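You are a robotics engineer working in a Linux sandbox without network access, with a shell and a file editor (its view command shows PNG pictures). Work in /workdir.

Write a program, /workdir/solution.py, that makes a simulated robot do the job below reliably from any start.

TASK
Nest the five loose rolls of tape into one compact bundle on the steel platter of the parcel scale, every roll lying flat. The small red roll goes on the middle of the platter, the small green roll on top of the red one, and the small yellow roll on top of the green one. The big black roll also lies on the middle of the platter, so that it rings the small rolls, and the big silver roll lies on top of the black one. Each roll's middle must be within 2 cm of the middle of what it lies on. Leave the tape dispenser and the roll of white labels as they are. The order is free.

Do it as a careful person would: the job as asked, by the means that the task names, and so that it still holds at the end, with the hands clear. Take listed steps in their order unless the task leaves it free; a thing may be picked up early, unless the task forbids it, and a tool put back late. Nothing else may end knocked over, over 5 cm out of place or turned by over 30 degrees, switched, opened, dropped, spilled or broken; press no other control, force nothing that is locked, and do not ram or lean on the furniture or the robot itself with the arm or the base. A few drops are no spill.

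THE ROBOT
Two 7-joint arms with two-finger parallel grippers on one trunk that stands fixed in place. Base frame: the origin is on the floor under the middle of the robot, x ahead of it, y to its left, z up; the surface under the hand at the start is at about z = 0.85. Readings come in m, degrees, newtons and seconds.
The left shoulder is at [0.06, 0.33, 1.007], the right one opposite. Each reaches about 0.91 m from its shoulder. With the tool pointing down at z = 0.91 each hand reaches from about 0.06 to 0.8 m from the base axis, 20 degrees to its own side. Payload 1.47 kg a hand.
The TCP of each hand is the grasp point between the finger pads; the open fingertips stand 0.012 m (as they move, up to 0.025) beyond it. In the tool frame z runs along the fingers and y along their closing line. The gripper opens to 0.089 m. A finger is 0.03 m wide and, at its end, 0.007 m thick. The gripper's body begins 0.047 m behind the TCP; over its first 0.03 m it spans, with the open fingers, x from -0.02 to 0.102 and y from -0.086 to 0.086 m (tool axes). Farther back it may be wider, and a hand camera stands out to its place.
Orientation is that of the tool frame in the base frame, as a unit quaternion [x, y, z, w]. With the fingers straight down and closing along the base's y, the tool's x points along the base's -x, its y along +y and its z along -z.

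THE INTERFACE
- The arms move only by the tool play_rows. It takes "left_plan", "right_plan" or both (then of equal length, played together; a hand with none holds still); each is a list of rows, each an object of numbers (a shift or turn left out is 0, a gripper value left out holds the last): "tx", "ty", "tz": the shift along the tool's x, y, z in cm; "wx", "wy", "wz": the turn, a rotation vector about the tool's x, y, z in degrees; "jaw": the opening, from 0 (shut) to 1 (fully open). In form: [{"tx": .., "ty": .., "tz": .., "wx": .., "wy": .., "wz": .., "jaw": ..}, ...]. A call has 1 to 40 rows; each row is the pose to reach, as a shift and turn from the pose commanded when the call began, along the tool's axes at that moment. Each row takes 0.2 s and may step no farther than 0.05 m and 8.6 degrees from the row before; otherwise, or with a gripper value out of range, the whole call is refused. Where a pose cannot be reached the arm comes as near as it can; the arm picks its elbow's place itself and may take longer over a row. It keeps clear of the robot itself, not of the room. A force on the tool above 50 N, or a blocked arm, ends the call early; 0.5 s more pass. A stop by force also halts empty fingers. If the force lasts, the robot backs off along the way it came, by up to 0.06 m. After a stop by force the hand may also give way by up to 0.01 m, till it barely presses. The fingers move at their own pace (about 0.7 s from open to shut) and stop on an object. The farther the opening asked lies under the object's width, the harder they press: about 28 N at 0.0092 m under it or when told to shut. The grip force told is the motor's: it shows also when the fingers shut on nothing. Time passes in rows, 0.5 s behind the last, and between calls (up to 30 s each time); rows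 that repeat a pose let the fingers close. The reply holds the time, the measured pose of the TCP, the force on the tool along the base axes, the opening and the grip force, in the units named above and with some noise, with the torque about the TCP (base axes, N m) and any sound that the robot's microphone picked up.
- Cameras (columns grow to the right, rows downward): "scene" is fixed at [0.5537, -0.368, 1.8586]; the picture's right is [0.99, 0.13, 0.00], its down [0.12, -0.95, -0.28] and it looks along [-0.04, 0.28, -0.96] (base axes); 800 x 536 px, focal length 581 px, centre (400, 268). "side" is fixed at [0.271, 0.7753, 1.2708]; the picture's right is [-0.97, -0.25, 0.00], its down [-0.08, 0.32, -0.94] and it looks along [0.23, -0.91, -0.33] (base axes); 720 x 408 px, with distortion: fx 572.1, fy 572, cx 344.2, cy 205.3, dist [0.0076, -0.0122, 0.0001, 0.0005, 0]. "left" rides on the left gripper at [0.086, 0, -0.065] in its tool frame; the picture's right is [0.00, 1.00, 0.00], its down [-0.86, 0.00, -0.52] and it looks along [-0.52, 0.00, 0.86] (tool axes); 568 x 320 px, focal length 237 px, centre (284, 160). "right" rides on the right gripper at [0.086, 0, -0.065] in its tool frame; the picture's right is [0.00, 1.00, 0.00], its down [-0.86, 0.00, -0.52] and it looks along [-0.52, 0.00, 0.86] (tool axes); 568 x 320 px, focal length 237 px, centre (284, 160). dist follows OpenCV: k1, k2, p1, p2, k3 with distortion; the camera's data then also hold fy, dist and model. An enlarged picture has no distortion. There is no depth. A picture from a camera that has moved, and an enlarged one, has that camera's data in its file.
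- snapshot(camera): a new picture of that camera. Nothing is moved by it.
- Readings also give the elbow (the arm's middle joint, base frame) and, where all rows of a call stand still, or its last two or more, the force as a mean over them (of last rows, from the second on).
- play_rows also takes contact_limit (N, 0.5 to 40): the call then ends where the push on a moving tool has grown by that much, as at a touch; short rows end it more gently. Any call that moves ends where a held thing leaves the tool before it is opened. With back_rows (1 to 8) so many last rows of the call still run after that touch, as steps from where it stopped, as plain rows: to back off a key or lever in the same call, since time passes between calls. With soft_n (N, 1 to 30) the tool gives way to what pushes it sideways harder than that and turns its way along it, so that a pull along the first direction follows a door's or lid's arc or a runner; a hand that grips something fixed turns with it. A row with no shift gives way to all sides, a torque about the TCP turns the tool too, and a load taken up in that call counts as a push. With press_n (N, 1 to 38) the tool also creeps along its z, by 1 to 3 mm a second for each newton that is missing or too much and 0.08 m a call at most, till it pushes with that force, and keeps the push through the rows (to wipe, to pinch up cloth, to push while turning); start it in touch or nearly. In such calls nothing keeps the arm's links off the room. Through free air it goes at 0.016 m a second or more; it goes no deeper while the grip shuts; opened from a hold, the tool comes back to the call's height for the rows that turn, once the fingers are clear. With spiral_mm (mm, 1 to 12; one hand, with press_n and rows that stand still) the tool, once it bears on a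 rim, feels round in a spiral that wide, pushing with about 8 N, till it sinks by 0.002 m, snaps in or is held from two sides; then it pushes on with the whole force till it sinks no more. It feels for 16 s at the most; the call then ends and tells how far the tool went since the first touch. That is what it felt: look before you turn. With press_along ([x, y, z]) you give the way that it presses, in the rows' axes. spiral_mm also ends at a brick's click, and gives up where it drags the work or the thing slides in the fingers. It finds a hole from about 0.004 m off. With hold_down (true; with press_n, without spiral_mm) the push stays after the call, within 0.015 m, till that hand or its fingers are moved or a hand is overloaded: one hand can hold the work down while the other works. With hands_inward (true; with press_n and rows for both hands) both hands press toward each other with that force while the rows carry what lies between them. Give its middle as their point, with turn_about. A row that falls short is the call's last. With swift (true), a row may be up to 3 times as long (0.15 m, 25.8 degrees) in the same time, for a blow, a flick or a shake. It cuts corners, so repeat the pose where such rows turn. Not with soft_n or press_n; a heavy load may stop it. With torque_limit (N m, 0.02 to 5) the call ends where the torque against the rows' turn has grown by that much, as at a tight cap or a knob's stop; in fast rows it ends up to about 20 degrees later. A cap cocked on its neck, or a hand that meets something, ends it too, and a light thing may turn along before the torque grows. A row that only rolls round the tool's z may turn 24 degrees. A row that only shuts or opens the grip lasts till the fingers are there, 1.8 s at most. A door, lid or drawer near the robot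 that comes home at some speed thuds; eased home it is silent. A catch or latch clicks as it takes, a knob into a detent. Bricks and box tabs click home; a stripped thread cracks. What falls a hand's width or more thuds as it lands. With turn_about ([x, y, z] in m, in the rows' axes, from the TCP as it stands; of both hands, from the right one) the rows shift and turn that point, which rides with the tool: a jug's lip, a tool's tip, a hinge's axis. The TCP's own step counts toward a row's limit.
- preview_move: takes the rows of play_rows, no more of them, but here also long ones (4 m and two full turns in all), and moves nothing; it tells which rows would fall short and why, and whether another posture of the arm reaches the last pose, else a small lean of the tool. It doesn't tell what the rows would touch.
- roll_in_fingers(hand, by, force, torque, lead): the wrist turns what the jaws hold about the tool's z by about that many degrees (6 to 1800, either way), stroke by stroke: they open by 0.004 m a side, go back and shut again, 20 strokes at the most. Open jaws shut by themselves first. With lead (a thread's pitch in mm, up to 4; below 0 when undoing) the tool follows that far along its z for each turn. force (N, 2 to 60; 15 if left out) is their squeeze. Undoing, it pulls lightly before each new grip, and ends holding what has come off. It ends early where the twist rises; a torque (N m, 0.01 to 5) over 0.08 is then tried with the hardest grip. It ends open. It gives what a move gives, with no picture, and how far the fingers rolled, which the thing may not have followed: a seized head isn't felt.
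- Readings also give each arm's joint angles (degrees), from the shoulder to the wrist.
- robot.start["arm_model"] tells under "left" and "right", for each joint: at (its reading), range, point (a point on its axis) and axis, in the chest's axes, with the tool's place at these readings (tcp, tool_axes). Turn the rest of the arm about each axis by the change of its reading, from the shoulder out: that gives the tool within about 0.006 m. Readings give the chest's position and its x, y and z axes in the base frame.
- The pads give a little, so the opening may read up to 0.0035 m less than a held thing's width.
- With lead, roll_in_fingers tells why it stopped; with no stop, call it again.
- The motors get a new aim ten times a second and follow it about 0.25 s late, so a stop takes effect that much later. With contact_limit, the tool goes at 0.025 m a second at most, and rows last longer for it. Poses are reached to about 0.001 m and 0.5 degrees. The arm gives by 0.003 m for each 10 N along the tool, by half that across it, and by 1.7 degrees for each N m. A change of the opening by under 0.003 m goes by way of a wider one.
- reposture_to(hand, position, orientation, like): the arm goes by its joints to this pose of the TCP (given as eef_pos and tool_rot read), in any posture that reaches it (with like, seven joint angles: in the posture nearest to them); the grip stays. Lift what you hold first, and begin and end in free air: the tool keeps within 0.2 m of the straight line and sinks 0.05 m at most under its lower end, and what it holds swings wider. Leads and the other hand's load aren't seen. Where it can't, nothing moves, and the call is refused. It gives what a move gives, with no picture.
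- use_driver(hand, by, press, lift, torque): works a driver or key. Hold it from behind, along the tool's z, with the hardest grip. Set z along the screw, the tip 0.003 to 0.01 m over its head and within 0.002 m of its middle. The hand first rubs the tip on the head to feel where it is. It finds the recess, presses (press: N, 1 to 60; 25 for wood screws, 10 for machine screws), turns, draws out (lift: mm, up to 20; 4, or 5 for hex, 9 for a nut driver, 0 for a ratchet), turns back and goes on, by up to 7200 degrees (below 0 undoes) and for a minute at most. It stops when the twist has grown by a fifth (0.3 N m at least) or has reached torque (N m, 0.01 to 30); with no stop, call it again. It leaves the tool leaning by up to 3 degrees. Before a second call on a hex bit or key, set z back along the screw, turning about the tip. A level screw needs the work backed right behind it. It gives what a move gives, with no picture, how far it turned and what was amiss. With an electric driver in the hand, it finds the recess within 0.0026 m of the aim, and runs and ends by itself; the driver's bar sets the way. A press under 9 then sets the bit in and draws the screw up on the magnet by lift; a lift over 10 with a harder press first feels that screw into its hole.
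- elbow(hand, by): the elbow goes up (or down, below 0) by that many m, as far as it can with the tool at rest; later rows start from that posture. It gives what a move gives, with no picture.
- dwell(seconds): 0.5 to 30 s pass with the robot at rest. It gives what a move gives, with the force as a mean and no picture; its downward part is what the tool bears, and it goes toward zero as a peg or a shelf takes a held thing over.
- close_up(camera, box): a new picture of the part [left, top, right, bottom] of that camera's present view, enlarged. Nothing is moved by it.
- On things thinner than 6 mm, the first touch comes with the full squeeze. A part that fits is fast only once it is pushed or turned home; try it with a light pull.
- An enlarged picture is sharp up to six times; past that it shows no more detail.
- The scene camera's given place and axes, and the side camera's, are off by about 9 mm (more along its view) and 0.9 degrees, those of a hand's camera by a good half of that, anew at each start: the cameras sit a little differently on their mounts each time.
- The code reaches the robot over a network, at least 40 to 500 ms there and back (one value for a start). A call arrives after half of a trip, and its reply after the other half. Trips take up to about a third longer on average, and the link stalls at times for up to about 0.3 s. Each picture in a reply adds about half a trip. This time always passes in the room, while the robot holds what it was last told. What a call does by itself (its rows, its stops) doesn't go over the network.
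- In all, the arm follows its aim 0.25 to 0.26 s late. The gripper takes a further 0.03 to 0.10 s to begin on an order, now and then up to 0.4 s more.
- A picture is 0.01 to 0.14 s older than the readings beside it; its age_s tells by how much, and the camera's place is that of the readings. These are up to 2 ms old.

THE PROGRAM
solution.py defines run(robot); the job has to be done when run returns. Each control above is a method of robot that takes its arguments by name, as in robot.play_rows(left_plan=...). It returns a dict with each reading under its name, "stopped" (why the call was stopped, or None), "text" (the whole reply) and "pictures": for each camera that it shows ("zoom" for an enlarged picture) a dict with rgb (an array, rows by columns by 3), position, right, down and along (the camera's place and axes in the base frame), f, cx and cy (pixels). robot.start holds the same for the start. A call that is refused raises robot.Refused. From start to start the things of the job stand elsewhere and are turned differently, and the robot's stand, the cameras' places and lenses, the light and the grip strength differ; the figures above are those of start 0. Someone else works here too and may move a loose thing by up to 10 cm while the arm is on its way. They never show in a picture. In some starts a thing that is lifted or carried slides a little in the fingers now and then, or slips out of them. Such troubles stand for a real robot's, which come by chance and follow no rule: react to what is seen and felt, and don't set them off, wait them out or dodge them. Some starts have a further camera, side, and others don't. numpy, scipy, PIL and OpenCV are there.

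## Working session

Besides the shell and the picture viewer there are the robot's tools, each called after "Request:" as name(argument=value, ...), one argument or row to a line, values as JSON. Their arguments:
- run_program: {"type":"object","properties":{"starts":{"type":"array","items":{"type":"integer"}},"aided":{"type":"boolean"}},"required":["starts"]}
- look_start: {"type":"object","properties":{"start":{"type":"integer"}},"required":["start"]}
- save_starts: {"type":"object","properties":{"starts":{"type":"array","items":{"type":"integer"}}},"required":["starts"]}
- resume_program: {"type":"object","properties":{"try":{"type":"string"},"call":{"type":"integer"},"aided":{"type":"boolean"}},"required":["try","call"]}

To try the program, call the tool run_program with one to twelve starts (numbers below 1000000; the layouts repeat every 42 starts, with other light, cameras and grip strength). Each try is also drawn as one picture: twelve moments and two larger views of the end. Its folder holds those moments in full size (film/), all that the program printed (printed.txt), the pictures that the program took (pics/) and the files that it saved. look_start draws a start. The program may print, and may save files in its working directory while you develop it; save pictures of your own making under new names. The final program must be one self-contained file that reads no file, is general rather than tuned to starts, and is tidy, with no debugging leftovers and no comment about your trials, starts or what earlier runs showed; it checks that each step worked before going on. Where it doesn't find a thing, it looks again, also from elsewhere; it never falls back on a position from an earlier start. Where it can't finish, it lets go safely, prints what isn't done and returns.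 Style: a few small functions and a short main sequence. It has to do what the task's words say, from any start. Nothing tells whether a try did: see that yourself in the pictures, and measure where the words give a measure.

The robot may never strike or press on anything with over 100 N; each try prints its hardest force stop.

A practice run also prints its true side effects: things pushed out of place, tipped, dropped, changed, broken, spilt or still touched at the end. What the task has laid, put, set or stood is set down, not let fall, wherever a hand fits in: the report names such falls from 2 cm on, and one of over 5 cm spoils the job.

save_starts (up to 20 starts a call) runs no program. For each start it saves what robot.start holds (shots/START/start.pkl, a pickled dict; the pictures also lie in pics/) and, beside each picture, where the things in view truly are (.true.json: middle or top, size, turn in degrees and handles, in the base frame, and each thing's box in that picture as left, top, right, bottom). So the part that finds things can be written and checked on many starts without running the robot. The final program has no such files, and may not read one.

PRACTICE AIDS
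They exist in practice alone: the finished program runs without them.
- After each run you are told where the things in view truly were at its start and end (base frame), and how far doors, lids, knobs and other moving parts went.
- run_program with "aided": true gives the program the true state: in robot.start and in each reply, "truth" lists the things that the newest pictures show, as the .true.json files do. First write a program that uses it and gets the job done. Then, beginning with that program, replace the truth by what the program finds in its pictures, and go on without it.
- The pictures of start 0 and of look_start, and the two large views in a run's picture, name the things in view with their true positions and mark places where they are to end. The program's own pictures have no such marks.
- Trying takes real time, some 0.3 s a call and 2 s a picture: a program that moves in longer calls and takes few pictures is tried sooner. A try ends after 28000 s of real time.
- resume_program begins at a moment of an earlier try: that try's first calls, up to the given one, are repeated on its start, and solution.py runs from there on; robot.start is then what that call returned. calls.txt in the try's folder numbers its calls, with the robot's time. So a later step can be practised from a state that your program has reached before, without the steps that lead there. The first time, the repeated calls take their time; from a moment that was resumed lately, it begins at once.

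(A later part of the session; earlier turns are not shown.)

```bash
cd /workdir; cat build.sh; wc -l dev/p*.py; cat dev/p1_vision.py
```

```text
#!/bin/bash
cd /workdir
cat dev/p1_vision.py dev/p2_motion.py dev/p3_job.py > dev/sol.py
if [ "$1" = final ]; then cp dev/sol.py solution.py; else cat dev/sol.py dev/names.py dev/rec.py > solution.py; fi
python3 -c "import solution" && wc -l solution.py
  284 dev/p1_vision.py
  291 dev/p2_motion.py
  394 dev/p3_job.py
  969 total
"""Nests five rolls of tape on the platter of the parcel scale.

The order is red, green, black, yellow, silver: the black roll is pinched by the top of its
wall and lowered while the stack is still lower than it, and the yellow roll, which stands
out of the black one, can then be lowered by its top. So the fingers go down with every roll.
The right hand builds the bundle; a roll that it cannot take well is first brought nearer.
"""
from collections import namedtuple
from itertools import takewhile

import cv2
import numpy as np
from scipy import ndimage
from scipy.optimize import least_squares
from scipy.spatial import cKDTree
from scipy.spatial.transform import Rotation

UP = np.array([0.0, 0.0, 1.0])
BENCH_Z = 0.85
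PLATTER_Z = BENCH_Z + 0.058
PLATTER_HALF = 0.148

# Radii of the tape, of the cardboard core and of the hole, and the height of a roll.
Size = namedtuple("Size", "radius core hole height")
SMALL = Size(0.031, 0.0204, 0.0172, 0.019)
BIG = Size(0.0575, 0.0408, 0.0378, 0.048)

# low, high: bounds of the colour as log(R/G), log(B/G), log(G), with the bench's colour as zero.
# contrast: mix of R, G and B in which the tape is brighter than cardboard.
# base: the roll that it is to lie on. seat: the height of its underside there.
Kind = namedtuple("Kind", "size low high contrast base seat")
ROLLS = {
    "red": Kind(SMALL, (0.28, -0.35, -3), (3, 0.7, 0.3), (1, -1, 0), None, PLATTER_Z),
    "green": Kind(SMALL, (-3, -1.5, -2), (-0.23, 0.1, 0.3), (-1, 1, 0), "red", PLATTER_Z + SMALL.height),
    "black": Kind(BIG, (-0.22, 0.08, -1.75), (0.04, 0.5, -0.55), (-0.3, -0.3, 0), None, PLATTER_Z),
    "yellow": Kind(SMALL, (-0.2, -3, -1.2), (0.22, -0.3, 0.6), (0, 1, -1), "green", PLATTER_Z + 2 * SMALL.height),
    "silver": Kind(BIG, (-0.22, 0.1, -0.55), (0.02, 0.4, 0.5), (-1, 0, 1), "black", PLATTER_Z + BIG.height),
}
ORDER = list(ROLLS)

# A roll by the middle of its upper face and the direction of its axis.
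Roll = namedtuple("Roll", "name top axis")


class Trouble(Exception):
    """A step did not go as planned."""


# ---------------------------------------------------------------- geometry

def unit(vectors):
    return vectors / np.linalg.norm(vectors, axis=-1, keepdims=True)


def swing(start, end):
    """The shortest turn that takes one direction into another."""
    return Rotation.from_quat([*np.cross(start, end), 1 + np.dot(start, end)])


def about(axis, degrees):
    return Rotation.from_rotvec(np.multiply.outer(degrees, axis), degrees=True)


def about_z(degrees):
    return about(UP, degrees)


def tilt_of(axis):
    return np.degrees(np.arccos(np.clip(axis[2], -1, 1)))


def apart(a, b):
    """The level distance between two points."""
    return np.hypot(a[0] - b[0], a[1] - b[1])


def underside(roll):
    return roll.top[2] - ROLLS[roll.name].size.height


def circle(count):
    angles = np.arange(count) * 2 * np.pi / count
    return np.stack([np.cos(angles), np.sin(angles), 0 * angles], -1)


def square(count):
    """Points on the left, near and right side of a square of half-width 1, and their outward normals."""
    normals = np.repeat(circle(4)[1:], count, axis=0)
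    return normals + np.cross(UP, normals) * np.tile(np.linspace(-0.92, 0.92, count), 3)[:, None], normals


def grid(*axes):
    return np.stack(np.meshgrid(*axes, indexing="ij"), -1).reshape(-1, len(axes))


def around(point, reach, step):
    return point + grid(*[np.arange(-(r // s), r // s + 1) * s for r, s in zip(reach, step)])


# ---------------------------------------------------------------- seeing

class View:
    """A picture with its camera's place. Colours count relative to that of the wooden bench."""

    def __init__(self, picture, bench=None, mount=np.zeros(6)):
        self.picture = picture
        self.correct(mount)
        rgb = cv2.GaussianBlur(picture["rgb"].astype(np.float32), (0, 0), 0.6) + 4
        self.bench = self.bench_colour(rgb) if bench is None else bench
        self.rgb = rgb / self.bench
        red, green, blue = np.log(self.rgb).transpose(2, 0, 1)
        self.colour = np.stack([red - green, blue - green, green], -1)
        self.greyness = blue - red

    def bench_colour(self, rgb):
        points = grid(np.arange(0.4, 0.95, 0.01), np.arange(-0.55, 0.65, 0.01), [BENCH_Z])
        red, green, blue = samples = np.array([self.read(rgb[..., k], points) for k in range(3)])
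        wood = (red > 1.12 * blue) & (green > 70)
        return np.median(samples[:, wood], axis=1) if wood.sum() > 50 else np.array([204.0, 184.0, 146.0])

    def correct(self, mount):
        """Allows for the camera's shift and turn on its mount."""
        axes = np.array([self.picture[key] for key in ("right", "down", "along")])
        self.position = self.picture["position"] + mount[:3] @ axes
        self.axes = Rotation.from_rotvec(mount[3:]).as_matrix() @ axes

    def project(self, points):
        local = (points - self.position) @ self.axes.T
        middle = np.array([self.picture["cx"], self.picture["cy"]]) - 0.5
        return middle + self.picture["f"] * local[..., :2] / np.maximum(local[..., 2:], 0.01)

    def read(self, image, points):
        """The image's values at these points in space; zero outside of the picture."""
        column, row = np.moveaxis(np.rint(self.project(points)).astype(int), -1, 0)
        height, width = image.shape
        return image[row % height, column % width] * ((row >= 0) & (row < height) & (column >= 0) & (column < width))

    def share(self, mask, places, offsets):
        """For each place, the share of the offsets from it that fall into the mask."""
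        return np.mean([self.read(mask, places + offset) for offset in offsets], axis=0)

    def mask(self, low, high):
        return ((self.colour > low) & (self.colour < high)).all(-1)

    def wood(self):
        return self.mask((-0.07, -0.2, -0.7), (0.1, 0.1, 0.5))

    def edges(self, image, points, normals, axis, reach):
        """Finds where the image falls most steeply along each normal, within reach of its point.

        Returns a function that tells by how many pixels moved points miss the edges found."""
        start = self.project(points)
        along = unit(self.project(points + 1e-4 * np.cross(axis, normals)) - start)
        across = along[:, ::-1] * [1, -1]
        span = ((self.project(points + reach * normals) - start) * across).sum(-1)
        across = across * np.sign(span)[:, None]
        span = np.clip(abs(span), 2, 80)[:, None]
        steps = np.arange(-span.max(), span.max(), 0.25)
        pixels = start[:, None] + np.array([[steps - 0.7], [steps + 0.7]])[..., None] * across[:, None]
        behind, ahead = ndimage.map_coordinates(image, [pixels[..., 1], pixels[..., 0]], order=1, cval=np.nan)
        fall = np.nan_to_num(behind - ahead) * (abs(steps) < span)
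        peak, strength = steps[fall.argmax(1)][:, None], fall.max(1, keepdims=True)
        weights = np.maximum(fall - 0.6 * strength, 1e-9) * (abs(steps - peak) < 2)
        found = start + across * (weights @ steps / weights.sum(1))[:, None]
        clear = ((abs(peak) < span - 0.3) & (strength > max(0.015, 0.3 * np.percentile(strength, 75))))[:, 0]
        return lambda moved: ((self.project(moved) - found) * across).sum(-1)[clear]


def solve(misses, start, spreads):
    """The robust least-squares fit of some values, each held loosely at its start."""
    def residuals(steps):
        return np.concatenate([misses(start + steps * spreads), 0.3 * steps])
    return start + spreads * least_squares(residuals, 0 * start, loss="soft_l1", f_scale=0.3).x


def spot_roll(view, tape, name, tops, axis):
    """Of the given places, the one that looks most like this roll's face, and how much so (up to 1)."""
    size = ROLLS[name].size
    rays, width = swing(UP, axis).apply(circle(20)), size.radius - size.core
    tops = tops[view.share(tape, tops, (size.core + 0.5 * width) * rays[::4]) > 0.3]
    tops = tops[view.share(tape, tops, size.hole * rays[::4]) < 0.7]
    if not len(tops):
        return None, 0
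    weights = {size.core + 0.25 * width: 0.5, size.core + 0.75 * width: 0.5,
               size.hole + 0.001: -0.35, 0.7 * size.hole: -0.35, size.radius + 0.35 * width: -0.4}
    scores = sum(weight * view.share(tape, tops, radius * rays) for radius, weight in weights.items())
    return Roll(name, tops[scores.argmax()], axis), scores.max()


def fit_roll(view, roll):
    """Fits the three circles of a roll's face to the picture. Returns the roll and the share of them seen."""
    kind = ROLLS[roll.name]
    tape = view.rgb @ np.array(kind.contrast, np.float32)
    circles = ((tape, kind.size.radius, 1), (tape, kind.size.core, -1), (view.rgb[..., 1], kind.size.hole, -1))
    base = swing(UP, roll.axis)

    def frame(values):
        turn = base * Rotation.from_rotvec([*values[3:], 0])
        return values[:3], turn.apply(circle(72)), turn.apply(UP)

    def misses(values):
        top, rays, _ = frame(values)
        return np.concatenate([miss(top + radius * rays) for miss, (_, radius, _) in zip(found, circles)])

    values = np.array([*roll.top, 0, 0])
    for reach in (0.005, 0.0035, 0.002, 0.0015):
        top, rays, axis = frame(values)
        found = [view.edges(image, top + radius * rays, side * rays, axis, reach) for image, radius, side in circles]
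        values = solve(misses, values, np.array([0.01, 0.01, 0.01, 0.05, 0.05]))
    top, _, axis = frame(values)
    return Roll(roll.name, top, axis), (abs(misses(values)) < 0.7).sum() / (3 * 72)


def find_roll(view, name, tops, axes=(UP,)):
    """The roll, if the picture shows it near one of the given places and lying one of the given ways."""
    tape = view.mask(ROLLS[name].low, ROLLS[name].high)
    guesses = sorted((spot_roll(view, tape, name, tops, axis) for axis in axes), key=lambda guess: -guess[1])
    fits = [fit_roll(view, roll) for roll, score in guesses[:5] if score > 0.3]
    roll, seen = max(fits, key=lambda fit: fit[1], default=(None, 0))
    return roll if seen > 0.42 else None


def find_near(view, roll, reach):
    """The roll, if the picture shows it within reach (x, y, z) of where it is expected."""
    found = find_roll(view, roll.name, around(roll.top, reach, (0.004, 0.004, 0.009)), [roll.axis])
    if not found:
        found, seen = fit_roll(view, roll)
        return found if seen > 0.5 else None
    return found


def find_any_way(view, name, middle, reach):
    """The roll within reach (x, y, z) of a point, lying flat or else leaning or standing."""
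    kind = ROLLS[name]
    step = (kind.size.radius - kind.size.core) / 2
    tops = around(middle, reach, (step, step, 0.016))
    ring = swing(UP, unit(view.position - middle)).apply(circle(12))
    tape = view.mask(kind.low, kind.high)
    tops = tops[view.share(tape, tops, (kind.size.core + step) * ring) > 0.1]
    leaning = [about_z(turn).apply([np.sin(tilt), 0, np.cos(tilt)])
               for tilt in np.radians([22, 45, 68, 90]) for turn in range(0, 360, 30)]
    facing = [axis for axis in leaning if axis @ unit(view.position - middle) > 0.2]
    return find_roll(view, name, tops) or find_roll(view, name, tops, facing)


def at_height(view, roll, z):
    """The roll moved along the line of sight until its face is at this height."""
    ray = roll.top - view.position
    return roll._replace(top=view.position + ray * (z - view.position[2]) / ray[2])


def platter_points(place, points):
    return about_z(np.degrees(place[2])).apply(points) + [place[0], place[1], PLATTER_Z]


def spot_platter(view, middles):
    """The place (x, y, turn) that looks most like a grey square amid wood, and how much so (up to 1)."""
    sides, _ = square(5)
    wood, grey = view.wood(), view.greyness > 0.16
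    middles = middles[view.share(grey, middles, 0.1 * circle(6)) > 0.5]
    best = (None, 0)
    for turn in (-16, -8, 0, 8, 16) if len(middles) else ():
        scores = sum(view.share(mask, middles, about_z(turn).apply(sides) * (PLATTER_HALF + out)) / 4
                     for mask, out in ((grey, -0.06), (grey, -0.008), (wood, 0.012), (wood, 0.035)))
        if scores.max() > best[1]:
            best = (np.array([*middles[scores.argmax(), :2], np.radians(turn)]), scores.max())
    return best


def fit_platter(views, place):
    """Fits the platter's place and the camera's error on its mount to pictures taken from several sides."""
    sides, normals = square(40)

    def misses(values):
        for view in views:
            view.correct(values[3:])
        return np.concatenate([miss(platter_points(values, PLATTER_HALF * sides)) for miss in found])

    values = np.array([*place, *np.zeros(6)])
    for reach in (0.05, 0.02, 0.008, 0.003, 0.002):
        points, outward = platter_points(values, PLATTER_HALF * sides), about_z(np.degrees(values[2])).apply(normals)
        found = [view.edges(view.greyness, points, outward, UP, reach) for view in views]
        values = solve(misses, values, np.array([0.03, 0.03, 0.1, 0.004, 0.004, 0.008, 0.007, 0.007, 0.007]))
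    return values[:3], values[3:], (abs(misses(values)) < 0.7).sum() / (len(sides) * len(views))
```

```bash
cd /workdir; cat dev/p2_motion.py
```

```text
# ---------------------------------------------------------------- the hands

FULL_OPENING = 0.089
FINGER_WIDTH = 0.03
ARM_LENGTHS = (0.298, 0.351)
FINGERS_DOWN = about([1, 0, 0], 180)
YAWS = np.arange(-180.0, 180.0, 10.0)

# A pose of the tool. The rotation may be a stack of rotations, with as many positions.
Pose = namedtuple("Pose", "position rotation")


def tool(yaw, lean=0.0):
    """Fingers down and the camera toward yaw, then the fingertips swung toward yaw by lean."""
    return about_z(yaw) * about([0, -1, 0], lean) * FINGERS_DOWN


def fingertip(opening):
    """How far the fingertips, which move on an arc, stand beyond the TCP."""
    return np.sqrt(0.055 ** 2 - (opening / 2 - 0.009) ** 2) - 0.03


def shifted(pose, shift):
    return Pose(pose.position + shift, pose.rotation)


def coordinates(pose):
    """A pose as position, lean and yaw. Straight lines in these keep the last joint off its stop."""
    lean = swing(-UP, pose.rotation.apply(UP))
    x_axis = (lean.inv() * pose.rotation).apply([1, 0, 0])
    return np.array([*pose.position, *lean.as_rotvec()[:2], np.arctan2(x_axis[1], x_axis[0])])


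def poses_at(rows):
    return Pose(rows[:, :3], Rotation.from_rotvec(rows[:, 3:] * [1, 1, 0]) * tool(np.degrees(rows[:, 5])))


def spaced(knots, step=0.045):
    """Coordinates a row apart, on straight lines from the first knot through the others."""
    legs = np.diff(knots, axis=0)
    lengths = np.maximum(np.linalg.norm(legs[:, :3], axis=1) / step, np.linalg.norm(legs[:, 3:], axis=1) / 0.13)
    marks = np.concatenate([[0], np.cumsum(np.ceil(lengths - 1e-6))])
    return np.array([np.interp(np.arange(max(marks[-1], 1) + 1), marks, column) for column in np.transpose(knots)]).T


def gripper_balls(opening):
    """Balls (x, y, z, radius) in the tool frame that fill the gripper and its camera."""
    half, tip = opening / 2, fingertip(opening)
    finger = [(x, half + 0.0035, tip - 0.004, 0.004) for x in (-0.011, 0, 0.011)]
    finger += [(x, half + 0.0065, tip - back, 0.007) for x in (-0.008, 0.008) for back in (0.019, 0.035)]
    finger += [(0, half + 0.015, tip - 0.052, 0.014), (0, half + 0.032, tip - 0.07, 0.014)]
    body = [(0, 0.03, -0.062, 0.023), (0, 0.018, -0.1, 0.035)]
    middle = [(0, 0, -0.062, 0.023), (0, 0, -0.15, 0.045), (0, 0, -0.2, 0.045), (0, 0, -0.25, 0.045),
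              (-0.042, 0, -0.098, 0.023), (0.055, 0, -0.108, 0.01), (0.09, 0, -0.083, 0.022)]
    side = np.array(finger + body)
    return np.vstack([side, side * [1, -1, 1, 1], middle])


class Hand:
    """One arm with its gripper and camera."""

    def __init__(self, robot, side):
        self.robot, self.side = robot, side
        self.sign = 1 if side == "left" else -1
        self.shoulder = np.array([0.06, 0.33 * self.sign, 1.007])
        self.rest = Pose(np.array([0.24, 0.5 * self.sign, 1.1]), tool(0))
        self.bench = View(robot.start["pictures"][side]).bench
        self.mount = np.zeros(6)
        self.held = None
        self.note(robot.start)

    def note(self, reply):
        self.pose = Pose(np.array(reply[self.side + "_eef_pos"]), Rotation.from_quat(reply[self.side + "_tool_rot"]))
        self.opening = reply[self.side + "_width"]

    def command(self, control, **arguments):
        """Calls a control of the robot, watches over the held roll, and tells whether the call was stopped."""
        try:
            reply = control(**arguments)
        except self.robot.Refused as refusal:
            raise Trouble(f"refused: {refusal}")
        self.note(reply)
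        if self.held and (self.opening < 0.012 or "left the tool" in (reply["stopped"] or "")):
            name, self.held = self.held.name, None
            raise Trouble(f"the {name} roll left the fingers")
        return bool(reply["stopped"])

    def play(self, rows, **options):
        return self.command(self.robot.play_rows, **{self.side + "_plan": rows}, **options)

    def follow(self, knots, opening=None, **options):
        """Moves through the given coordinates and tells whether it was stopped on the way."""
        route = poses_at(spaced([coordinates(self.pose), *knots])[1:])
        for first in range(0, len(route.position), 20):
            back = self.pose.rotation.inv()
            shifts = back.apply(route.position[first:first + 20] - self.pose.position) * 100
            turns = (back * route.rotation[first:first + 20]).as_rotvec(degrees=True)
            rows = [dict(zip(("tx", "ty", "tz", "wx", "wy", "wz"), map(float, row))) for row in np.hstack([shifts, turns])]
            if opening is not None:
                rows[0]["jaw"] = opening / FULL_OPENING
            if self.play(rows, **options):
                return True
        return False

    def sweep(self, knots, opening=None):
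        """Moves through free air."""
        if self.follow(knots, opening):
            raise Trouble(f"the {self.side} hand was stopped on its way")
        if np.linalg.norm(self.pose.position - knots[-1][:3]) > 0.015:
            raise Trouble(f"the {self.side} hand fell short")

    def move(self, pose):
        self.sweep(self.within_reach(spaced([coordinates(self.pose), coordinates(pose)])[1:]))

    def feel(self, pose, force=4.0):
        """Moves slowly and tells whether something was touched."""
        return self.follow([coordinates(pose)], contact_limit=force)

    def grip(self, opening):
        self.play([{"jaw": min(opening / FULL_OPENING, 1.0)}])

    def unwind(self):
        """Goes to the rest pose with the elbow up and the wrist in the middle of its range."""
        self.command(self.robot.reposture_to, hand=self.side, position=self.rest.position.tolist(),
                     orientation=self.rest.rotation.as_quat().tolist(), like=[0, 0, 0, 90, 0, 90, 0])

    def look(self):
        return View(self.robot.snapshot(camera=self.side)["pictures"][self.side], self.bench, self.mount)

    def hold(self, roll):
        back = self.pose.rotation.inv()
        self.held = Roll(roll.name, back.apply(roll.top - self.pose.position), back.apply(roll.axis))

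    def carried(self):
        """The held roll in the base frame."""
        turn = self.pose.rotation
        return Roll(self.held.name, self.pose.position + turn.apply(self.held.top), turn.apply(self.held.axis))

    def lowest_tip(self, pose):
        """The height of the lowest corner of the fingertips."""
        corners = grid([-FINGER_WIDTH / 2, FINGER_WIDTH / 2], [-self.opening / 2, self.opening / 2], [fingertip(self.opening)])
        return (pose.position + pose.rotation.apply(corners))[:, 2].min()

    def wrists(self, poses):
        """For a stack of poses: the wrist joint as seen from the shoulder, and whether the hand is twisted too far."""
        axes = poses.rotation.as_matrix()
        along = axes[:, :, 2]
        last = poses.position - 0.247 * along - self.shoulder
        outward = unit(last - along * (last * along).sum(1, keepdims=True))
        twist = np.degrees(np.arccos(np.clip((outward * axes[:, :, 0]).sum(1), -1, 1)))
        return last - 0.076 * outward, twist > np.where(along[:, 2] < -0.94, 125, 50)

    def spare(self, poses):
        """For a stack of poses: how much farther the arm could stretch; below zero where it does not get there."""
        wrists, twisted = self.wrists(poses)
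        span = np.linalg.norm(wrists, axis=1)
        return np.where(twisted | (span < 0.18), -1, sum(ARM_LENGTHS) - span)

    def within_reach(self, rows):
        """The coordinates, drawn level toward the shoulder where the arm is too short for them."""
        wrists, _ = self.wrists(poses_at(rows))
        level = np.linalg.norm(wrists[:, :2], axis=1)
        excess = np.maximum(level - np.sqrt((sum(ARM_LENGTHS) - 0.003) ** 2 - wrists[:, 2] ** 2), 0)
        return rows - np.pad(wrists[:, :2] * (excess / level)[:, None], [(0, 0), (0, 4)])

    def balls(self, poses, opening, but=()):
        """For a stack of poses: middles and radii of balls that fill the gripper, the forearm and the held roll."""
        local = gripper_balls(opening)
        if self.held and self.held.name not in but:
            size = ROLLS[self.held.name].size
            rim = swing(-UP, self.held.axis).apply(circle(12) * size.radius + UP * size.height) + self.held.top
            local = np.vstack([local, np.c_[rim, np.zeros(12)]])
        middles = poses.position[:, None] + np.einsum("nij,kj->nki", poses.rotation.as_matrix(), local[:, :3])
        wrists, _ = self.wrists(poses)
        span = np.linalg.norm(wrists, axis=1, keepdims=True)
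        inward = -wrists / span
        upper, fore = ARM_LENGTHS
        cosine = np.clip((fore ** 2 + span ** 2 - upper ** 2) / (2 * fore * span), -1, 1)
        to_elbow = cosine * inward + np.sqrt(1 - cosine ** 2) * unit(UP - inward * inward[:, 2:])
        forearm = self.shoulder + wrists[:, None] + to_elbow[:, None] * np.array([0, 0.08, 0.16])[:, None]
        return np.hstack([middles, forearm]), np.concatenate([local[:, 3], [0.06] * 3])


# ---------------------------------------------------------------- the workplace

# The scale and the shelf over it as boxes (lower and upper corner), from the middle of the platter.
FIXTURES = np.array([
    [(-0.156, -0.156, -0.1), (0.165, 0.156, -0.018)],
    [(-0.15, -0.15, -0.1), (0.15, 0.15, 0.0)],
    [(-0.016, -0.178, -0.1), (0.016, 0.178, -0.046)],
    [(0.148, -0.118, -0.1), (0.23, 0.118, 0.22)],
    [(0.2, -2.0, 0.48), (0.8, 2.0, 0.6)],
])
CLUTTER_Z = BENCH_Z + 0.075
MARGIN = 0.025
NOWHERE = np.array([9.0, 9.0, 0.0])


def outside(excess):
    """The signed distance from a solid, given by how much a point exceeds each of its bounds."""
    return np.linalg.norm(np.maximum(excess, 0), axis=-1) + np.minimum(excess.max(-1), 0)


def gap_to_roll(points, roll):
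    size = ROLLS[roll.name].size
    offsets = points - (roll.top - roll.axis * size.height / 2)
    height = offsets @ roll.axis
    radius = np.linalg.norm(offsets - height[..., None] * roll.axis, axis=-1)
    wall = abs(radius - (size.radius + size.hole) / 2) - (size.radius - size.hole) / 2
    return outside(np.stack([wall, abs(height) - size.height / 2], -1))


def nearness(gaps):
    """A cost that grows as the gaps along the last axis fall below the margin."""
    return ((np.maximum(MARGIN - gaps, 0) / MARGIN) ** 2).sum(-1)


class Cell:
    """What is known of the workplace."""

    def __init__(self, robot):
        self.robot = robot
        self.left, self.right = self.hands = Hand(robot, "left"), Hand(robot, "right")
        self.platter = NOWHERE
        self.scene_shift = np.zeros(3)
        self.rolls = {}
        self.placed = []
        self.missed = []
        self.clutter = cKDTree([NOWHERE[:2]])
        self.bare = np.zeros((0, 4))

    @property
    def middle(self):
        return platter_points(self.platter, np.zeros(3))

    def on_platter(self, points):
        return about_z(-np.degrees(self.platter[2])).apply((points - self.middle).reshape(-1, 3)).reshape(points.shape)

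    def gaps(self, points, but=()):
        """How far points are from the scale, the shelf and the rolls."""
        local = self.on_platter(points)
        gaps = [outside(np.maximum(low - local, local - high)) for low, high in FIXTURES]
        return np.min(gaps + [gap_to_roll(points, roll) for roll in self.rolls.values() if roll.name not in but], axis=0)

    def clutter_gaps(self, points):
        """How far points are from the other things on the bench, whose shapes are known only roughly."""
        level = self.clutter.query(points[..., :2], distance_upper_bound=0.1)[0]
        return outside(np.stack([np.minimum(level, 0.1) - 0.007, points[..., 2] - CLUTTER_Z], -1))

    def best_pose(self, hand, poses, opening, rise, but=(), extra=0.0):
        """The cost and the best of a stack of poses, to be come at from a rise. The cost is infinite if none will do."""
        costs = extra + 0.15 * (hand.pose.rotation.inv() * poses.rotation).magnitude()
        for stage in (poses, shifted(poses, rise)):
            middles, radii = hand.balls(stage, opening, but)
            gaps, spare = self.gaps(middles, but) - radii, hand.spare(stage)
            costs = costs + nearness(np.minimum(gaps, self.clutter_gaps(middles) - radii)) + 50 * np.maximum(0.025 - spare, 0)
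            costs[(np.minimum(gaps, middles[..., 2] - radii - BENCH_Z).min(1) < -0.003) | (spare < 0.003)] = np.inf
        return costs.min(), Pose(poses.position[costs.argmin()], poses.rotation[costs.argmin()])

    def crowding(self, hand, rows, opening, lifts):
        """For each lift and each row of coordinates: how near the hand is to anything."""
        middles, radii = hand.balls(poses_at(rows), opening)
        middles = middles + np.multiply.outer(lifts, UP)[:, None, None]
        return nearness(np.min([self.gaps(middles), self.clutter_gaps(middles), middles[..., 2] - BENCH_Z], axis=0) - radii)

    def way(self, hand, goal, opening, pull):
        """The cost and the coordinates of a way that clears everything; a held roll stays low, so it has no far to fall."""
        ends = np.array([coordinates(hand.pose), coordinates(goal)])
        pulled = ends - pull * np.eye(6)[0] * (ends[:, :1] > 0.5)
        rows = spaced([ends[0], *pulled, ends[1]], 0.03)
        if hand.held:
            rows[1:-1, 2] = ends[:, 2].min()
        rows, lifts = hand.within_reach(rows), np.arange(0, 0.17, 0.01)
        needed = rows[:, 2] + lifts[(self.crowding(hand, rows, opening, lifts) + 4 * lifts[:, None]).argmin(0)]
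        distance = abs(np.subtract.outer(range(len(rows)), range(len(rows))))
        rows[:, 2] = (needed - 0.03 * np.maximum(distance - 1, 0)).max(1)
        rows = hand.within_reach(rows)
        return self.crowding(hand, rows, opening, [0]).sum() + 10 * pull, np.vstack([rows, hand.within_reach(ends[1:])])

    def travel(self, hand, goal, opening=None):
        """Takes a hand to a pose, with the other hand out of its way."""
        if goal is not hand.rest:
            self.park(self.left if hand is self.right else self.right)
        ways = [self.way(hand, goal, max(hand.opening, opening or 0), pull) for pull in (0, 0.08, 0.16)]
        hand.sweep(min(ways, key=lambda way: way[0])[1], opening)

    def park(self, hand):
        if np.linalg.norm(hand.pose.position - hand.rest.position) > 0.03:
            self.travel(hand, hand.rest)
```

```bash
cd /workdir; cat dev/p3_job.py; cat dev/names.py dev/rec.py
```

```text
# ---------------------------------------------------------------- finding things

def fixed_view(cell, camera):
    picture = cell.robot.snapshot(camera=camera)["pictures"][camera]
    return View(dict(picture, position=picture["position"] + (cell.scene_shift if camera == "scene" else 0)))


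def wide_views(cell):
    """Yields views of the bench: the scene camera's first, then others from elsewhere."""
    for hand in cell.hands:
        cell.park(hand)
    for camera in ("scene", "side"):
        if camera in cell.robot.start["pictures"]:
            yield fixed_view(cell, camera)
    for hand in (cell.right, cell.left):
        for x, y, yaw, lean in ((0.42, 0.3, 0, 20), (0.45, 0.3, -40, 45), (0.45, 0.3, 40, 45), (0.5, 0.05, -60, 10)):
            cell.travel(hand, Pose(np.array([x, y * hand.sign, 1.17]), tool(yaw * hand.sign, lean)), FULL_OPENING)
            yield hand.look()


def measure_platter(cell):
    """Finds the platter, then measures it, and with it the right camera's mount, from three sides."""
    middles, pitch = grid(np.arange(0.3, 0.95, 0.01), np.arange(-0.6, 0.6, 0.01), [PLATTER_Z]), about([0, -1, 0], 14)
    for view in wide_views(cell):
        rough, score = spot_platter(view, middles)
        if score < 0.65:
            continue
        views = []
        for offset, yaw in (([-0.02, 0.04, 0.21], 70), ([-0.05, 0.0, 0.21], 0), ([-0.02, -0.04, 0.21], -70)):
            cell.travel(cell.right, Pose(platter_points(rough, np.zeros(3)) + pitch.apply(offset), pitch * tool(yaw)))
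            views.append(cell.right.look())
        place, mount, seen = fit_platter(views, rough)
        if seen > 0.3 and np.linalg.norm(mount[:3]) < 0.025:
            cell.platter, cell.right.mount = place, mount
            cell.scene_shift = np.array([*(place - rough)[:2], 0]) * (view.position[2] > 1.5)
            return
    raise Trouble("the platter was not found")


def settle(cell, view, roll, slack):
    """A roll that lies about flat and within slack of the bench, the platter or its seat, put exactly there."""
    if roll and tilt_of(roll.axis) < 6:
        height = ROLLS[roll.name].size.height
        over_platter = abs(cell.on_platter(at_height(view, roll, PLATTER_Z + height).top))[:2].max() < PLATTER_HALF
        for level in (PLATTER_Z, ROLLS[roll.name].seat) if over_platter else (BENCH_Z,):
            if abs(underside(roll) - level) < (0.005 if over_platter else slack):
                return at_height(view, roll, level + height)._replace(axis=UP)
    return roll


def spot_on_bench(cell, view, name):
    """The roll, if a view from afar shows it lying flat on the bench."""
    tops = grid(np.arange(0.12, 1.12, 0.005), np.arange(-0.65, 0.8, 0.005), [BENCH_Z + ROLLS[name].size.height])
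    roll = find_roll(view, name, tops)
    roll = roll and settle(cell, view, roll._replace(axis=UP), 0.08)
    return roll if roll and abs(cell.on_platter(roll.top))[:2].max() > PLATTER_HALF else None


def search(cell, name):
    """Looks for a roll, however it lies, from one place after another."""
    for view in wide_views(cell):
        roll = (spot_on_bench(cell, view, name)
                or find_any_way(view, name, np.array([0.62, 0.05, BENCH_Z + 0.06]), (0.48, 0.72, 0.05)))
        if roll:
            return roll
    raise Trouble(f"the {name} roll was not found")


def map_bench(cell, view):
    """Notes where the bench is not seen to be free, and how much free room lies around each point of it."""
    step = 0.01
    xs, ys = np.arange(0.1, 1.2, step), np.arange(-0.7, 0.95, step)
    points = grid(xs, ys, [BENCH_Z]).reshape(len(xs), len(ys), 3)
    wood = ndimage.binary_opening(view.read(view.wood(), points), iterations=2)
    labels, _ = ndimage.label(wood)
    outline = cv2.convexHull(np.argwhere(labels == np.bincount(labels[wood], minlength=1).argmax())[:, ::-1].astype(np.int32))
    bench = cv2.fillConvexPoly(np.zeros(wood.shape, np.uint8), outline, 1) > 0
    rays = (view.position - points) / (view.position[2] - BENCH_Z)
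    known = np.min([cell.gaps(points + rays * z) for z in (0.01, 0.03, 0.05, 0.12, 0.2, 0.27)], axis=0) < 0.018
    unseen = ~view.read(np.ones(view.greyness.shape, bool), points)
    clutter = ndimage.binary_opening(bench & ~wood & ~known, np.ones((3, 3))) | unseen
    cell.clutter = cKDTree(points[clutter][:, :2])
    cell.bare = np.c_[points.reshape(-1, 3), ndimage.distance_transform_edt(bench & ~clutter).ravel() * step]


def see_held(hand, view):
    """Measures how the roll sits in the fingers now."""
    expected = hand.carried()
    roll = find_near(view, expected, (0.018, 0.018, 0.018)) or find_any_way(view, expected.name, expected.top, (0.035,) * 3)
    if not roll:
        raise Trouble(f"the {expected.name} roll is not seen in the fingers")
    hand.hold(roll)


def in_place(cell, roll):
    """Whether a roll lies flat at its own height of the bundle, near the middle of the platter and of its base."""
    if not roll:
        return False
    base = cell.rolls.get(ROLLS[roll.name].base)
    return (tilt_of(roll.axis) < 5 and abs(underside(roll) - ROLLS[roll.name].seat) < 0.005
            and apart(roll.top, base.top if base else cell.middle) < (0.004 if roll.name == "green" else 0.014))


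def check_bundle(cell, view):
    """Makes sure that the placed rolls on which nothing lies yet are still in place."""
    for name in set(cell.placed) - {ROLLS[name].base for name in cell.placed}:
        roll = find_near(view, cell.rolls[name], (0.012, 0.012, 0))
        if not in_place(cell, roll):
            raise Trouble(f"the {name} roll is no longer in place")


def inspect_platter(cell, missing=()):
    """Looks down on the platter for the missing rolls, and keeps as placed only the rolls that still are."""
    cell.travel(cell.right, Pose(cell.middle + [-0.04, 0, 0.19], tool(0, 22)), FULL_OPENING)
    view = cell.right.look()
    for name in [*missing, *reversed(cell.placed)]:
        known = cell.rolls.pop(name, None)
        covered = known and any(apart(other.top, known.top) < 0.05 and other.top[2] > known.top[2] + 0.012
                                for other in cell.rolls.values())
        roll = known and find_near(view, known, (0.012, 0.012, 0))
        roll = roll or (known if covered else find_any_way(view, name, cell.middle + 0.04 * UP, (0.22, 0.22, 0.082)))
        if roll:
            cell.rolls[name] = settle(cell, view, roll, 0.014)
    cell.placed = list(takewhile(lambda name: in_place(cell, cell.rolls.get(name)), cell.placed))


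def take_stock(cell):
    """Finds out anew where the rolls are and where the bench is free."""
    view = next(wide_views(cell))
    loose = {name: spot_on_bench(cell, view, name) for name in ORDER if name not in cell.placed}
    cell.rolls = {name: roll for name, roll in (cell.rolls | loose).items() if roll}
    if cell.placed or not all(loose.values()):
        inspect_platter(cell, [name for name in loose if not loose[name]])
    map_bench(cell, view)


# ---------------------------------------------------------------- handling a roll

def opening_for(name):
    return 0.084 if ROLLS[name].size is SMALL else 0.05


def grasps(roll, depth, leans):
    """Poses that take a small roll across its middle or a big one by its wall, and how far each leans."""
    size = ROLLS[roll.name].size
    lean, yaw, side = grid(leans, YAWS, [0] if size is SMALL else [-1, 1]).T
    behind, ahead = depth * np.tan(np.radians(lean)), FINGER_WIDTH * np.cos(np.radians(lean))
    inner = np.sqrt(np.maximum(size.hole ** 2 - ((behind + ahead) / 2) ** 2, 0))
    width = 2 * size.radius + 0 * lean if size is SMALL else size.radius - inner
    along = np.maximum((behind - ahead) / 2, -0.009 if size is SMALL else -FINGER_WIDTH)
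    corner = about_z(yaw).apply(np.c_[along, side * (size.radius + inner) / 2, 0 * lean - depth])
    positions = corner + tool(yaw, lean).apply(np.c_[0 * lean + FINGER_WIDTH / 2, 0 * lean, -fingertip(width)])
    return Pose(roll.top + swing(UP, roll.axis).apply(positions), swing(UP, roll.axis) * tool(yaw, lean)), lean


def plan_grasp(cell, roll, final, hands):
    """The best hand and pose to take a roll, or None. The final grasp is the right hand's, and nearly upright."""
    small = ROLLS[roll.name].size is SMALL
    if final and (cell.right not in hands or tilt_of(roll.axis) > 8):
        return None
    leans = [12 if small else 0] + ([] if final else [22, 32, 42, 50, 57])
    depths = [0.013] if small or (final and roll.name == "black") else [0.02]
    if apart(roll.top, cell.middle) < 0.08:
        depths.append(0.008)
    options = []
    for depth in depths:
        poses, lean = grasps(roll, depth, leans)
        extra = lean / 30 - 200 * depth + sum((missed.inv() * poses.rotation).magnitude() < 0.5 for missed in cell.missed[-3:])
        options += [(*cell.best_pose(hand, poses, opening_for(roll.name), 0.025 * roll.axis, [roll.name], extra), hand)
                    for hand in ([cell.right] if final else hands)]
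    cost, pose, hand = min(options, key=lambda option: option[0])
    return (hand, pose) if cost < np.inf else None


def approach(cell, hand, name, grasp):
    """Brings a hand over its grasp and looks. Returns the corrected grasp, or None if the roll lies too far off."""
    expected = cell.rolls[name]
    cell.travel(hand, shifted(grasp, 0.025 * expected.axis + 0.05 * UP), opening_for(name))
    view = hand.look()
    roll = find_near(view, expected, (0.04, 0.04, 0.01))
    if not roll:
        hand.move(shifted(hand.pose, 0.07 * UP))
        view = hand.look()
        roll = find_any_way(view, name, expected.top + 0.016 * UP, (0.15, 0.15, 0.05))
    if not roll:
        raise Trouble(f"the {name} roll is not where it was")
    roll = cell.rolls[name] = settle(cell, view, roll, 0.016)
    if np.linalg.norm(roll.top - expected.top) < 0.01 and roll.axis @ expected.axis > 0.995:
        return shifted(grasp, roll.top - expected.top)


def pick_up(cell, hand, name, grasp):
    """Feels its way down to the grasp, closes the fingers and lifts. Tells whether the hand has the roll."""
    roll = cell.rolls[name]
    if not any(hand.feel(shifted(grasp, rise * roll.axis), 6) for rise in (0.025, 0.005, 0.0)):
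        hand.grip(0.0)
        low, high = (0.056, 0.066) if ROLLS[name].size is SMALL else (0.016, 0.034)
        if low < hand.opening < high:
            hand.hold(cell.rolls.pop(name))
            hand.move(shifted(hand.pose, MARGIN * UP))
            see_held(hand, hand.look())
            return True
        hand.grip(opening_for(name))
    cell.missed.append(grasp.rotation)
    hand.move(shifted(grasp, 0.025 * roll.axis))
    return False


def holding(hand, spot, turns=0.0):
    """The pose or poses in which the held roll lies level with its underside on the spot, turned by so many degrees."""
    rotations = about_z(turns) * swing(hand.carried().axis, UP) * hand.pose.rotation
    return Pose(spot + UP * ROLLS[hand.held.name].size.height - rotations.apply(hand.held.top), rotations)


def plan_holding(cell, hand, spot, aside=np.zeros(3)):
    """The best pose to have the held roll over the spot, or beside it by a shift in the tool's axes; or None."""
    poses = holding(hand, spot, YAWS)
    cost, pose = cell.best_pose(hand, shifted(poses, poses.rotation.apply(aside) * [1, 1, 0]), hand.opening + 0.014, -0.01 * UP)
    return pose if cost < np.inf else None


def lower(hand, spot, rim):
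    """Lowers the held roll past the rim till it rests, or till the fingertips are at the rim. Tells whether it got there."""
    def at(level):
        return holding(hand, np.array([*spot[:2], level]))

    hand.move(at(rim + 0.012))
    see_held(hand, hand.look())
    floor = max(spot[2] - 0.012, spot[2] + rim + 0.001 - hand.lowest_tip(at(spot[2])))
    if not any(hand.feel(at(level)) for level in [rim + 0.005, *np.arange(rim - 0.008, floor + 0.006, -0.014), floor]):
        return True
    limit = max(floor, spot[2]) + (0.0035 if spot[2] > BENCH_Z else 0.012)
    if underside(hand.carried()) > limit:
        see_held(hand, hand.look())
    return underside(hand.carried()) < limit


def let_go(cell, hand):
    """Opens the fingers, rises, and looks at what was set down."""
    roll, hand.held = hand.carried(), None
    hand.grip(hand.opening + 0.014)
    hand.move(shifted(hand.pose, 0.03 * UP))
    hand.move(shifted(hand.pose, 0.04 * UP))
    view = hand.look()
    seen = settle(cell, view, find_near(view, roll, (0.02, 0.02, 0.01)), 0.016)
    cell.rolls[roll.name] = seen or roll
    if not seen:
        raise Trouble(f"the {roll.name} roll is not where it was set down")


def free_spots(cell, roll):
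    """Yields places on the bench, roomy and near ones first, from which the right hand can take the roll."""
    size = ROLLS[roll.name].size
    for margin in (0.05, 0.03, 0.015):
        spots = cell.bare[cell.bare[:, 3] > size.radius + margin, :3]
        spots = spots[np.linalg.norm((spots - cell.right.shoulder)[:, :2], axis=1) < 0.72 - margin]
        spots = spots[cell.gaps(spots + 0.01 * UP) > size.radius + margin]
        for spot in spots[np.argsort(np.linalg.norm(spots - roll.top, axis=1))][:400:10]:
            if plan_grasp(cell, Roll(roll.name, spot + size.height * UP, UP), True, cell.hands):
                yield spot


def set_aside(cell, hand):
    """Sets the held roll down on a free part of the bench."""
    for spot in free_spots(cell, hand.carried()):
        pose = plan_holding(cell, hand, spot + 0.012 * UP)
        if pose:
            cell.travel(hand, shifted(pose, 0.013 * UP))
            if not lower(hand, spot, BENCH_Z):
                raise Trouble(f"something is under the {hand.held.name} roll")
            return let_go(cell, hand)
    raise Trouble(f"there is no free place for the {hand.held.name} roll")


def bring_over(cell, hand, point, aside=np.zeros(3)):
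    pose = plan_holding(cell, hand, point + MARGIN * UP, aside)
    if not pose:
        raise Trouble(f"the {hand.held.name} roll cannot be brought to the bundle")
    cell.travel(hand, pose)


def add_to_bundle(cell, hand):
    """Checks the bundle, sets the held roll in its place and checks it there."""
    name = hand.held.name
    tops = np.array([cell.rolls[placed].top for placed in cell.placed[-2:]] or [cell.middle])
    spot, rim = np.array([*tops.mean(0)[:2], ROLLS[name].seat]), tops[-1, 2]
    over = np.array([*spot[:2], rim])
    if cell.placed:
        small = ROLLS[name].size is SMALL
        bring_over(cell, hand, over, np.array([-0.045, 0, 0] if small else [-0.02, 0.11 * np.sign(hand.held.top[1]), 0]))
        view = hand.look()
        see_held(hand, view)
        check_bundle(cell, view)
    for _ in range(3):
        bring_over(cell, hand, over)
        if lower(hand, spot, rim):
            let_go(cell, hand)
            if not in_place(cell, cell.rolls[name]):
                raise Trouble(f"the {name} roll does not lie right")
            return cell.placed.append(name)
        hand.move(shifted(hand.pose, UP * (rim + 0.012 - underside(hand.carried()))))
    if cell.placed:
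        cell.placed.pop()
    raise Trouble(f"the {name} roll does not go down")


# ---------------------------------------------------------------- the job

def in_the_way(cell, name):
    """The loose rolls that lie on the named one or where the bundle is to be, the highest first."""
    def overlaps(roll, point, radius):
        return apart(roll.top, point) < ROLLS[roll.name].size.radius + radius

    wanted = cell.rolls[name]
    loose = sorted((roll for roll in cell.rolls.values() if roll.name not in cell.placed), key=lambda roll: -roll.top[2])
    return [roll for roll in loose if roll is not wanted
            and (overlaps(roll, cell.middle, BIG.radius + 0.02)
                 or overlaps(roll, wanted.top, ROLLS[name].size.radius - 0.005) and roll.top[2] > wanted.top[2])]


def next_move(cell):
    """The roll to take next, whether it goes straight to the bundle, and the hand and grasp for it."""
    name = ORDER[len(cell.placed)]
    if name not in cell.rolls:
        cell.rolls[name] = search(cell, name)
    blocking = in_the_way(cell, name)
    choices = [(roll, False) for roll in blocking] + [(cell.rolls[name], final) for final in (True, False)[bool(blocking):]]
    for roll, final in choices:
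        plan = plan_grasp(cell, roll, final, cell.hands)
        if plan:
            return roll.name, final, *plan
    if cell.placed and apart(cell.rolls[name].top, cell.middle) < 0.12:
        cell.placed.pop()
    raise Trouble(f"no hand can take the {name} roll")


def nest_rolls(cell):
    """Builds the bundle from however things lie now."""
    if cell.platter is NOWHERE:
        measure_platter(cell)
    take_stock(cell)
    for _ in range(25):
        if cell.placed == ORDER:
            break
        name, final, hand, grasp = next_move(cell)
        grasp = approach(cell, hand, name, grasp)
        if grasp and pick_up(cell, hand, name, grasp):
            (add_to_bundle if final else set_aside)(cell, hand)
    inspect_platter(cell)
    if cell.placed != ORDER:
        raise Trouble("the bundle is not complete")


def put_down_here(hand):
    """Lowers whatever the hand holds until it rests, and lets go of it."""
    hand.held = None
    hand.feel(shifted(hand.pose, UP * (BENCH_Z - hand.lowest_tip(hand.pose))))
    hand.grip(hand.opening + 0.014)


def attempt(step, *arguments):
    """Does a step and tells whether it worked."""
    try:
        step(*arguments)
    except Trouble as trouble:
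        print(trouble)
        return False
    return True


def withdraw(cell):
    """Leaves both hands empty and at rest."""
    for hand in cell.hands:
        if hand.held:
            attempt(set_aside, cell, hand)
        if hand.held:
            attempt(put_down_here, hand)
        if not attempt(cell.park, hand) and hand.pose.position[2] > 1.05:
            attempt(hand.unwind)


def run(robot):
    cell = Cell(robot)
    for hand in cell.hands:
        attempt(hand.unwind)
    for _ in range(12):
        done = attempt(nest_rolls, cell)
        withdraw(cell)
        if done:
            print("All five rolls are nested on the platter.")
            return
    print("Not done. Not in place: " + ", ".join(name for name in ORDER if name not in cell.placed))

_LOUD = "measure_platter approach pick_up lower let_go set_aside add_to_bundle withdraw take_stock search inspect_platter check_bundle put_down_here"
_QUIET = "spot_platter fit_platter spot_on_bench map_bench find_near find_any_way next_move"


# ================================================================ DEV ONLY
import pickle as _pickle, time as _time, traceback as _tb, functools as _ft
_LOG = []
_TXT = []
_ST = {"t": 0.0, "truth": None, "depth": 0}


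def _say(*a):
    _TXT.append("%6.1f %s%s" % (_ST["t"], "  " * _ST["depth"], " ".join(str(x) for x in a)))


def _fmt(x):
    if isinstance(x, Roll):
        s = "%s(%s tilt %.1f" % (x.name, np.round(x.top, 4).tolist(), tilt_of(x.axis))
        best = None
        for t in _ST["truth"] or []:
            if t["name"] == ("duct tape" if ROLLS[x.name].size is BIG else "insulating tape"):
                d = x.top - x.axis * ROLLS[x.name].size.height / 2 - np.array(t["centre"])
                if best is None or np.linalg.norm(d) < np.linalg.norm(best[0]):
                    best = (d, t)
        if best is not None:
            s += " err %s ttilt %s" % (np.round(best[0] * 1000, 1).tolist(), best[1]["tilt"])
        return s + ")"
    if isinstance(x, Pose):
        if x.rotation.single:
            c = coordinates(x)
            return "P(%s lean %.0f yaw %.0f)" % (np.round(c[:3], 4).tolist(), np.degrees(np.linalg.norm(c[3:5])), np.degrees(c[5]))
        return "poses"
    if isinstance(x, Hand):
        return x.side
    if isinstance(x, np.ndarray):
        return str(np.round(x, 4).tolist()) if x.size < 10 else "arr"
    if isinstance(x, (tuple, list)):
        return "(" + ", ".join(_fmt(y) for y in x) + ")"
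    if isinstance(x, float):
        return "%.4f" % x
    if isinstance(x, (str, int, bool, type(None), np.bool_)):
        return str(x)
    return ""


def _trace(name, quiet=False):
    f = globals()[name]

    def g(*a, **k):
        c0 = _time.process_time()
        if not quiet:
            _say(">", name, " ".join(_fmt(x) for x in a))
            _ST["depth"] += 1
        try:
            r = f(*a, **k)
        except Exception as e:
            _ST["depth"] -= not quiet
            _say("!", name, type(e).__name__, str(e)[:300])
            raise
        _ST["depth"] -= not quiet
        _say("<", name, " ".join(_fmt(x) for x in a if isinstance(x, str)) if quiet else "", "=", _fmt(r), "cpu %.1f" % (_time.process_time() - c0))
        return r
    globals()[name] = g


def _strip(rep):
    rep = dict(rep)
    rep["pictures"] = {c: {k: v for k, v in p.items() if k != "rgb"} for c, p in (rep.get("pictures") or {}).items()}
    return rep


class _Rec:
    def __init__(self, robot):
        self._r = robot
        self.Refused = robot.Refused
        self.start = robot.start
        _ST["truth"] = robot.start.get("truth")
        _LOG.append(("start", {}, _strip(robot.start)))
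        self.n = 0
        self.pics = 0

    def __getattr__(self, name):
        def call(**k):
            try:
                rep = getattr(self._r, name)(**k)
            except self.Refused as e:
                _LOG.append((name, k, str(e)))
                _say("REFUSED", name, e)
                raise
            self.n += 1
            _LOG.append((name, k, _strip(rep)))
            _ST["t"] = rep.get("t", _ST["t"])
            if rep.get("truth"):
                _ST["truth"] = rep["truth"]
            if name == "snapshot":
                self.pics += 1
                _say("#%d snap" % self.n, k["camera"], "pic", self.pics)
            else:
                sides = [s for s in ("left", "right") if s + "_plan" in k or k.get("hand") == s] or ["right"]
                for s in sides:
                    p = Pose(np.array(rep[s + "_eef_pos"]), Rotation.from_quat(rep[s + "_tool_rot"]))
                    _say("#%d" % self.n, name, s, len(k.get(s + "_plan", [])), "cl" if "contact_limit" in k else "", _fmt(p), "w", rep[s + "_width"],
                         "F", rep[s + "_ft_force"], "J", [round(j) for j in rep[s + "_joint angles"]], "ez", round(rep[s + "_elbow"][2], 2), "STOP " + rep["stopped"].split(":", 1)[-1][:45] if rep["stopped"] else "",
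                         {q: rep[q] for q in rep if "sound" in q or "heard" in q} or "")
            return rep
        return call


_run = run
for _n in _LOUD.split():
    if _n in globals():
        _trace(_n)
for _n in _QUIET.split():
    if _n in globals():
        _trace(_n, True)


def run(robot):
    try:
        _run(_Rec(robot))
    except Exception:
        _say(_tb.format_exc())
        print(_tb.format_exc()[-700:])
    finally:
        print("sim", _ST["t"], "cpu", round(_time.process_time(), 1))
        open("log.txt", "w").write("\n".join(_TXT) + "\n")
        if type(robot).__name__ != "Mock":
            _pickle.dump(_LOG, open("log.pkl", "wb"))
```

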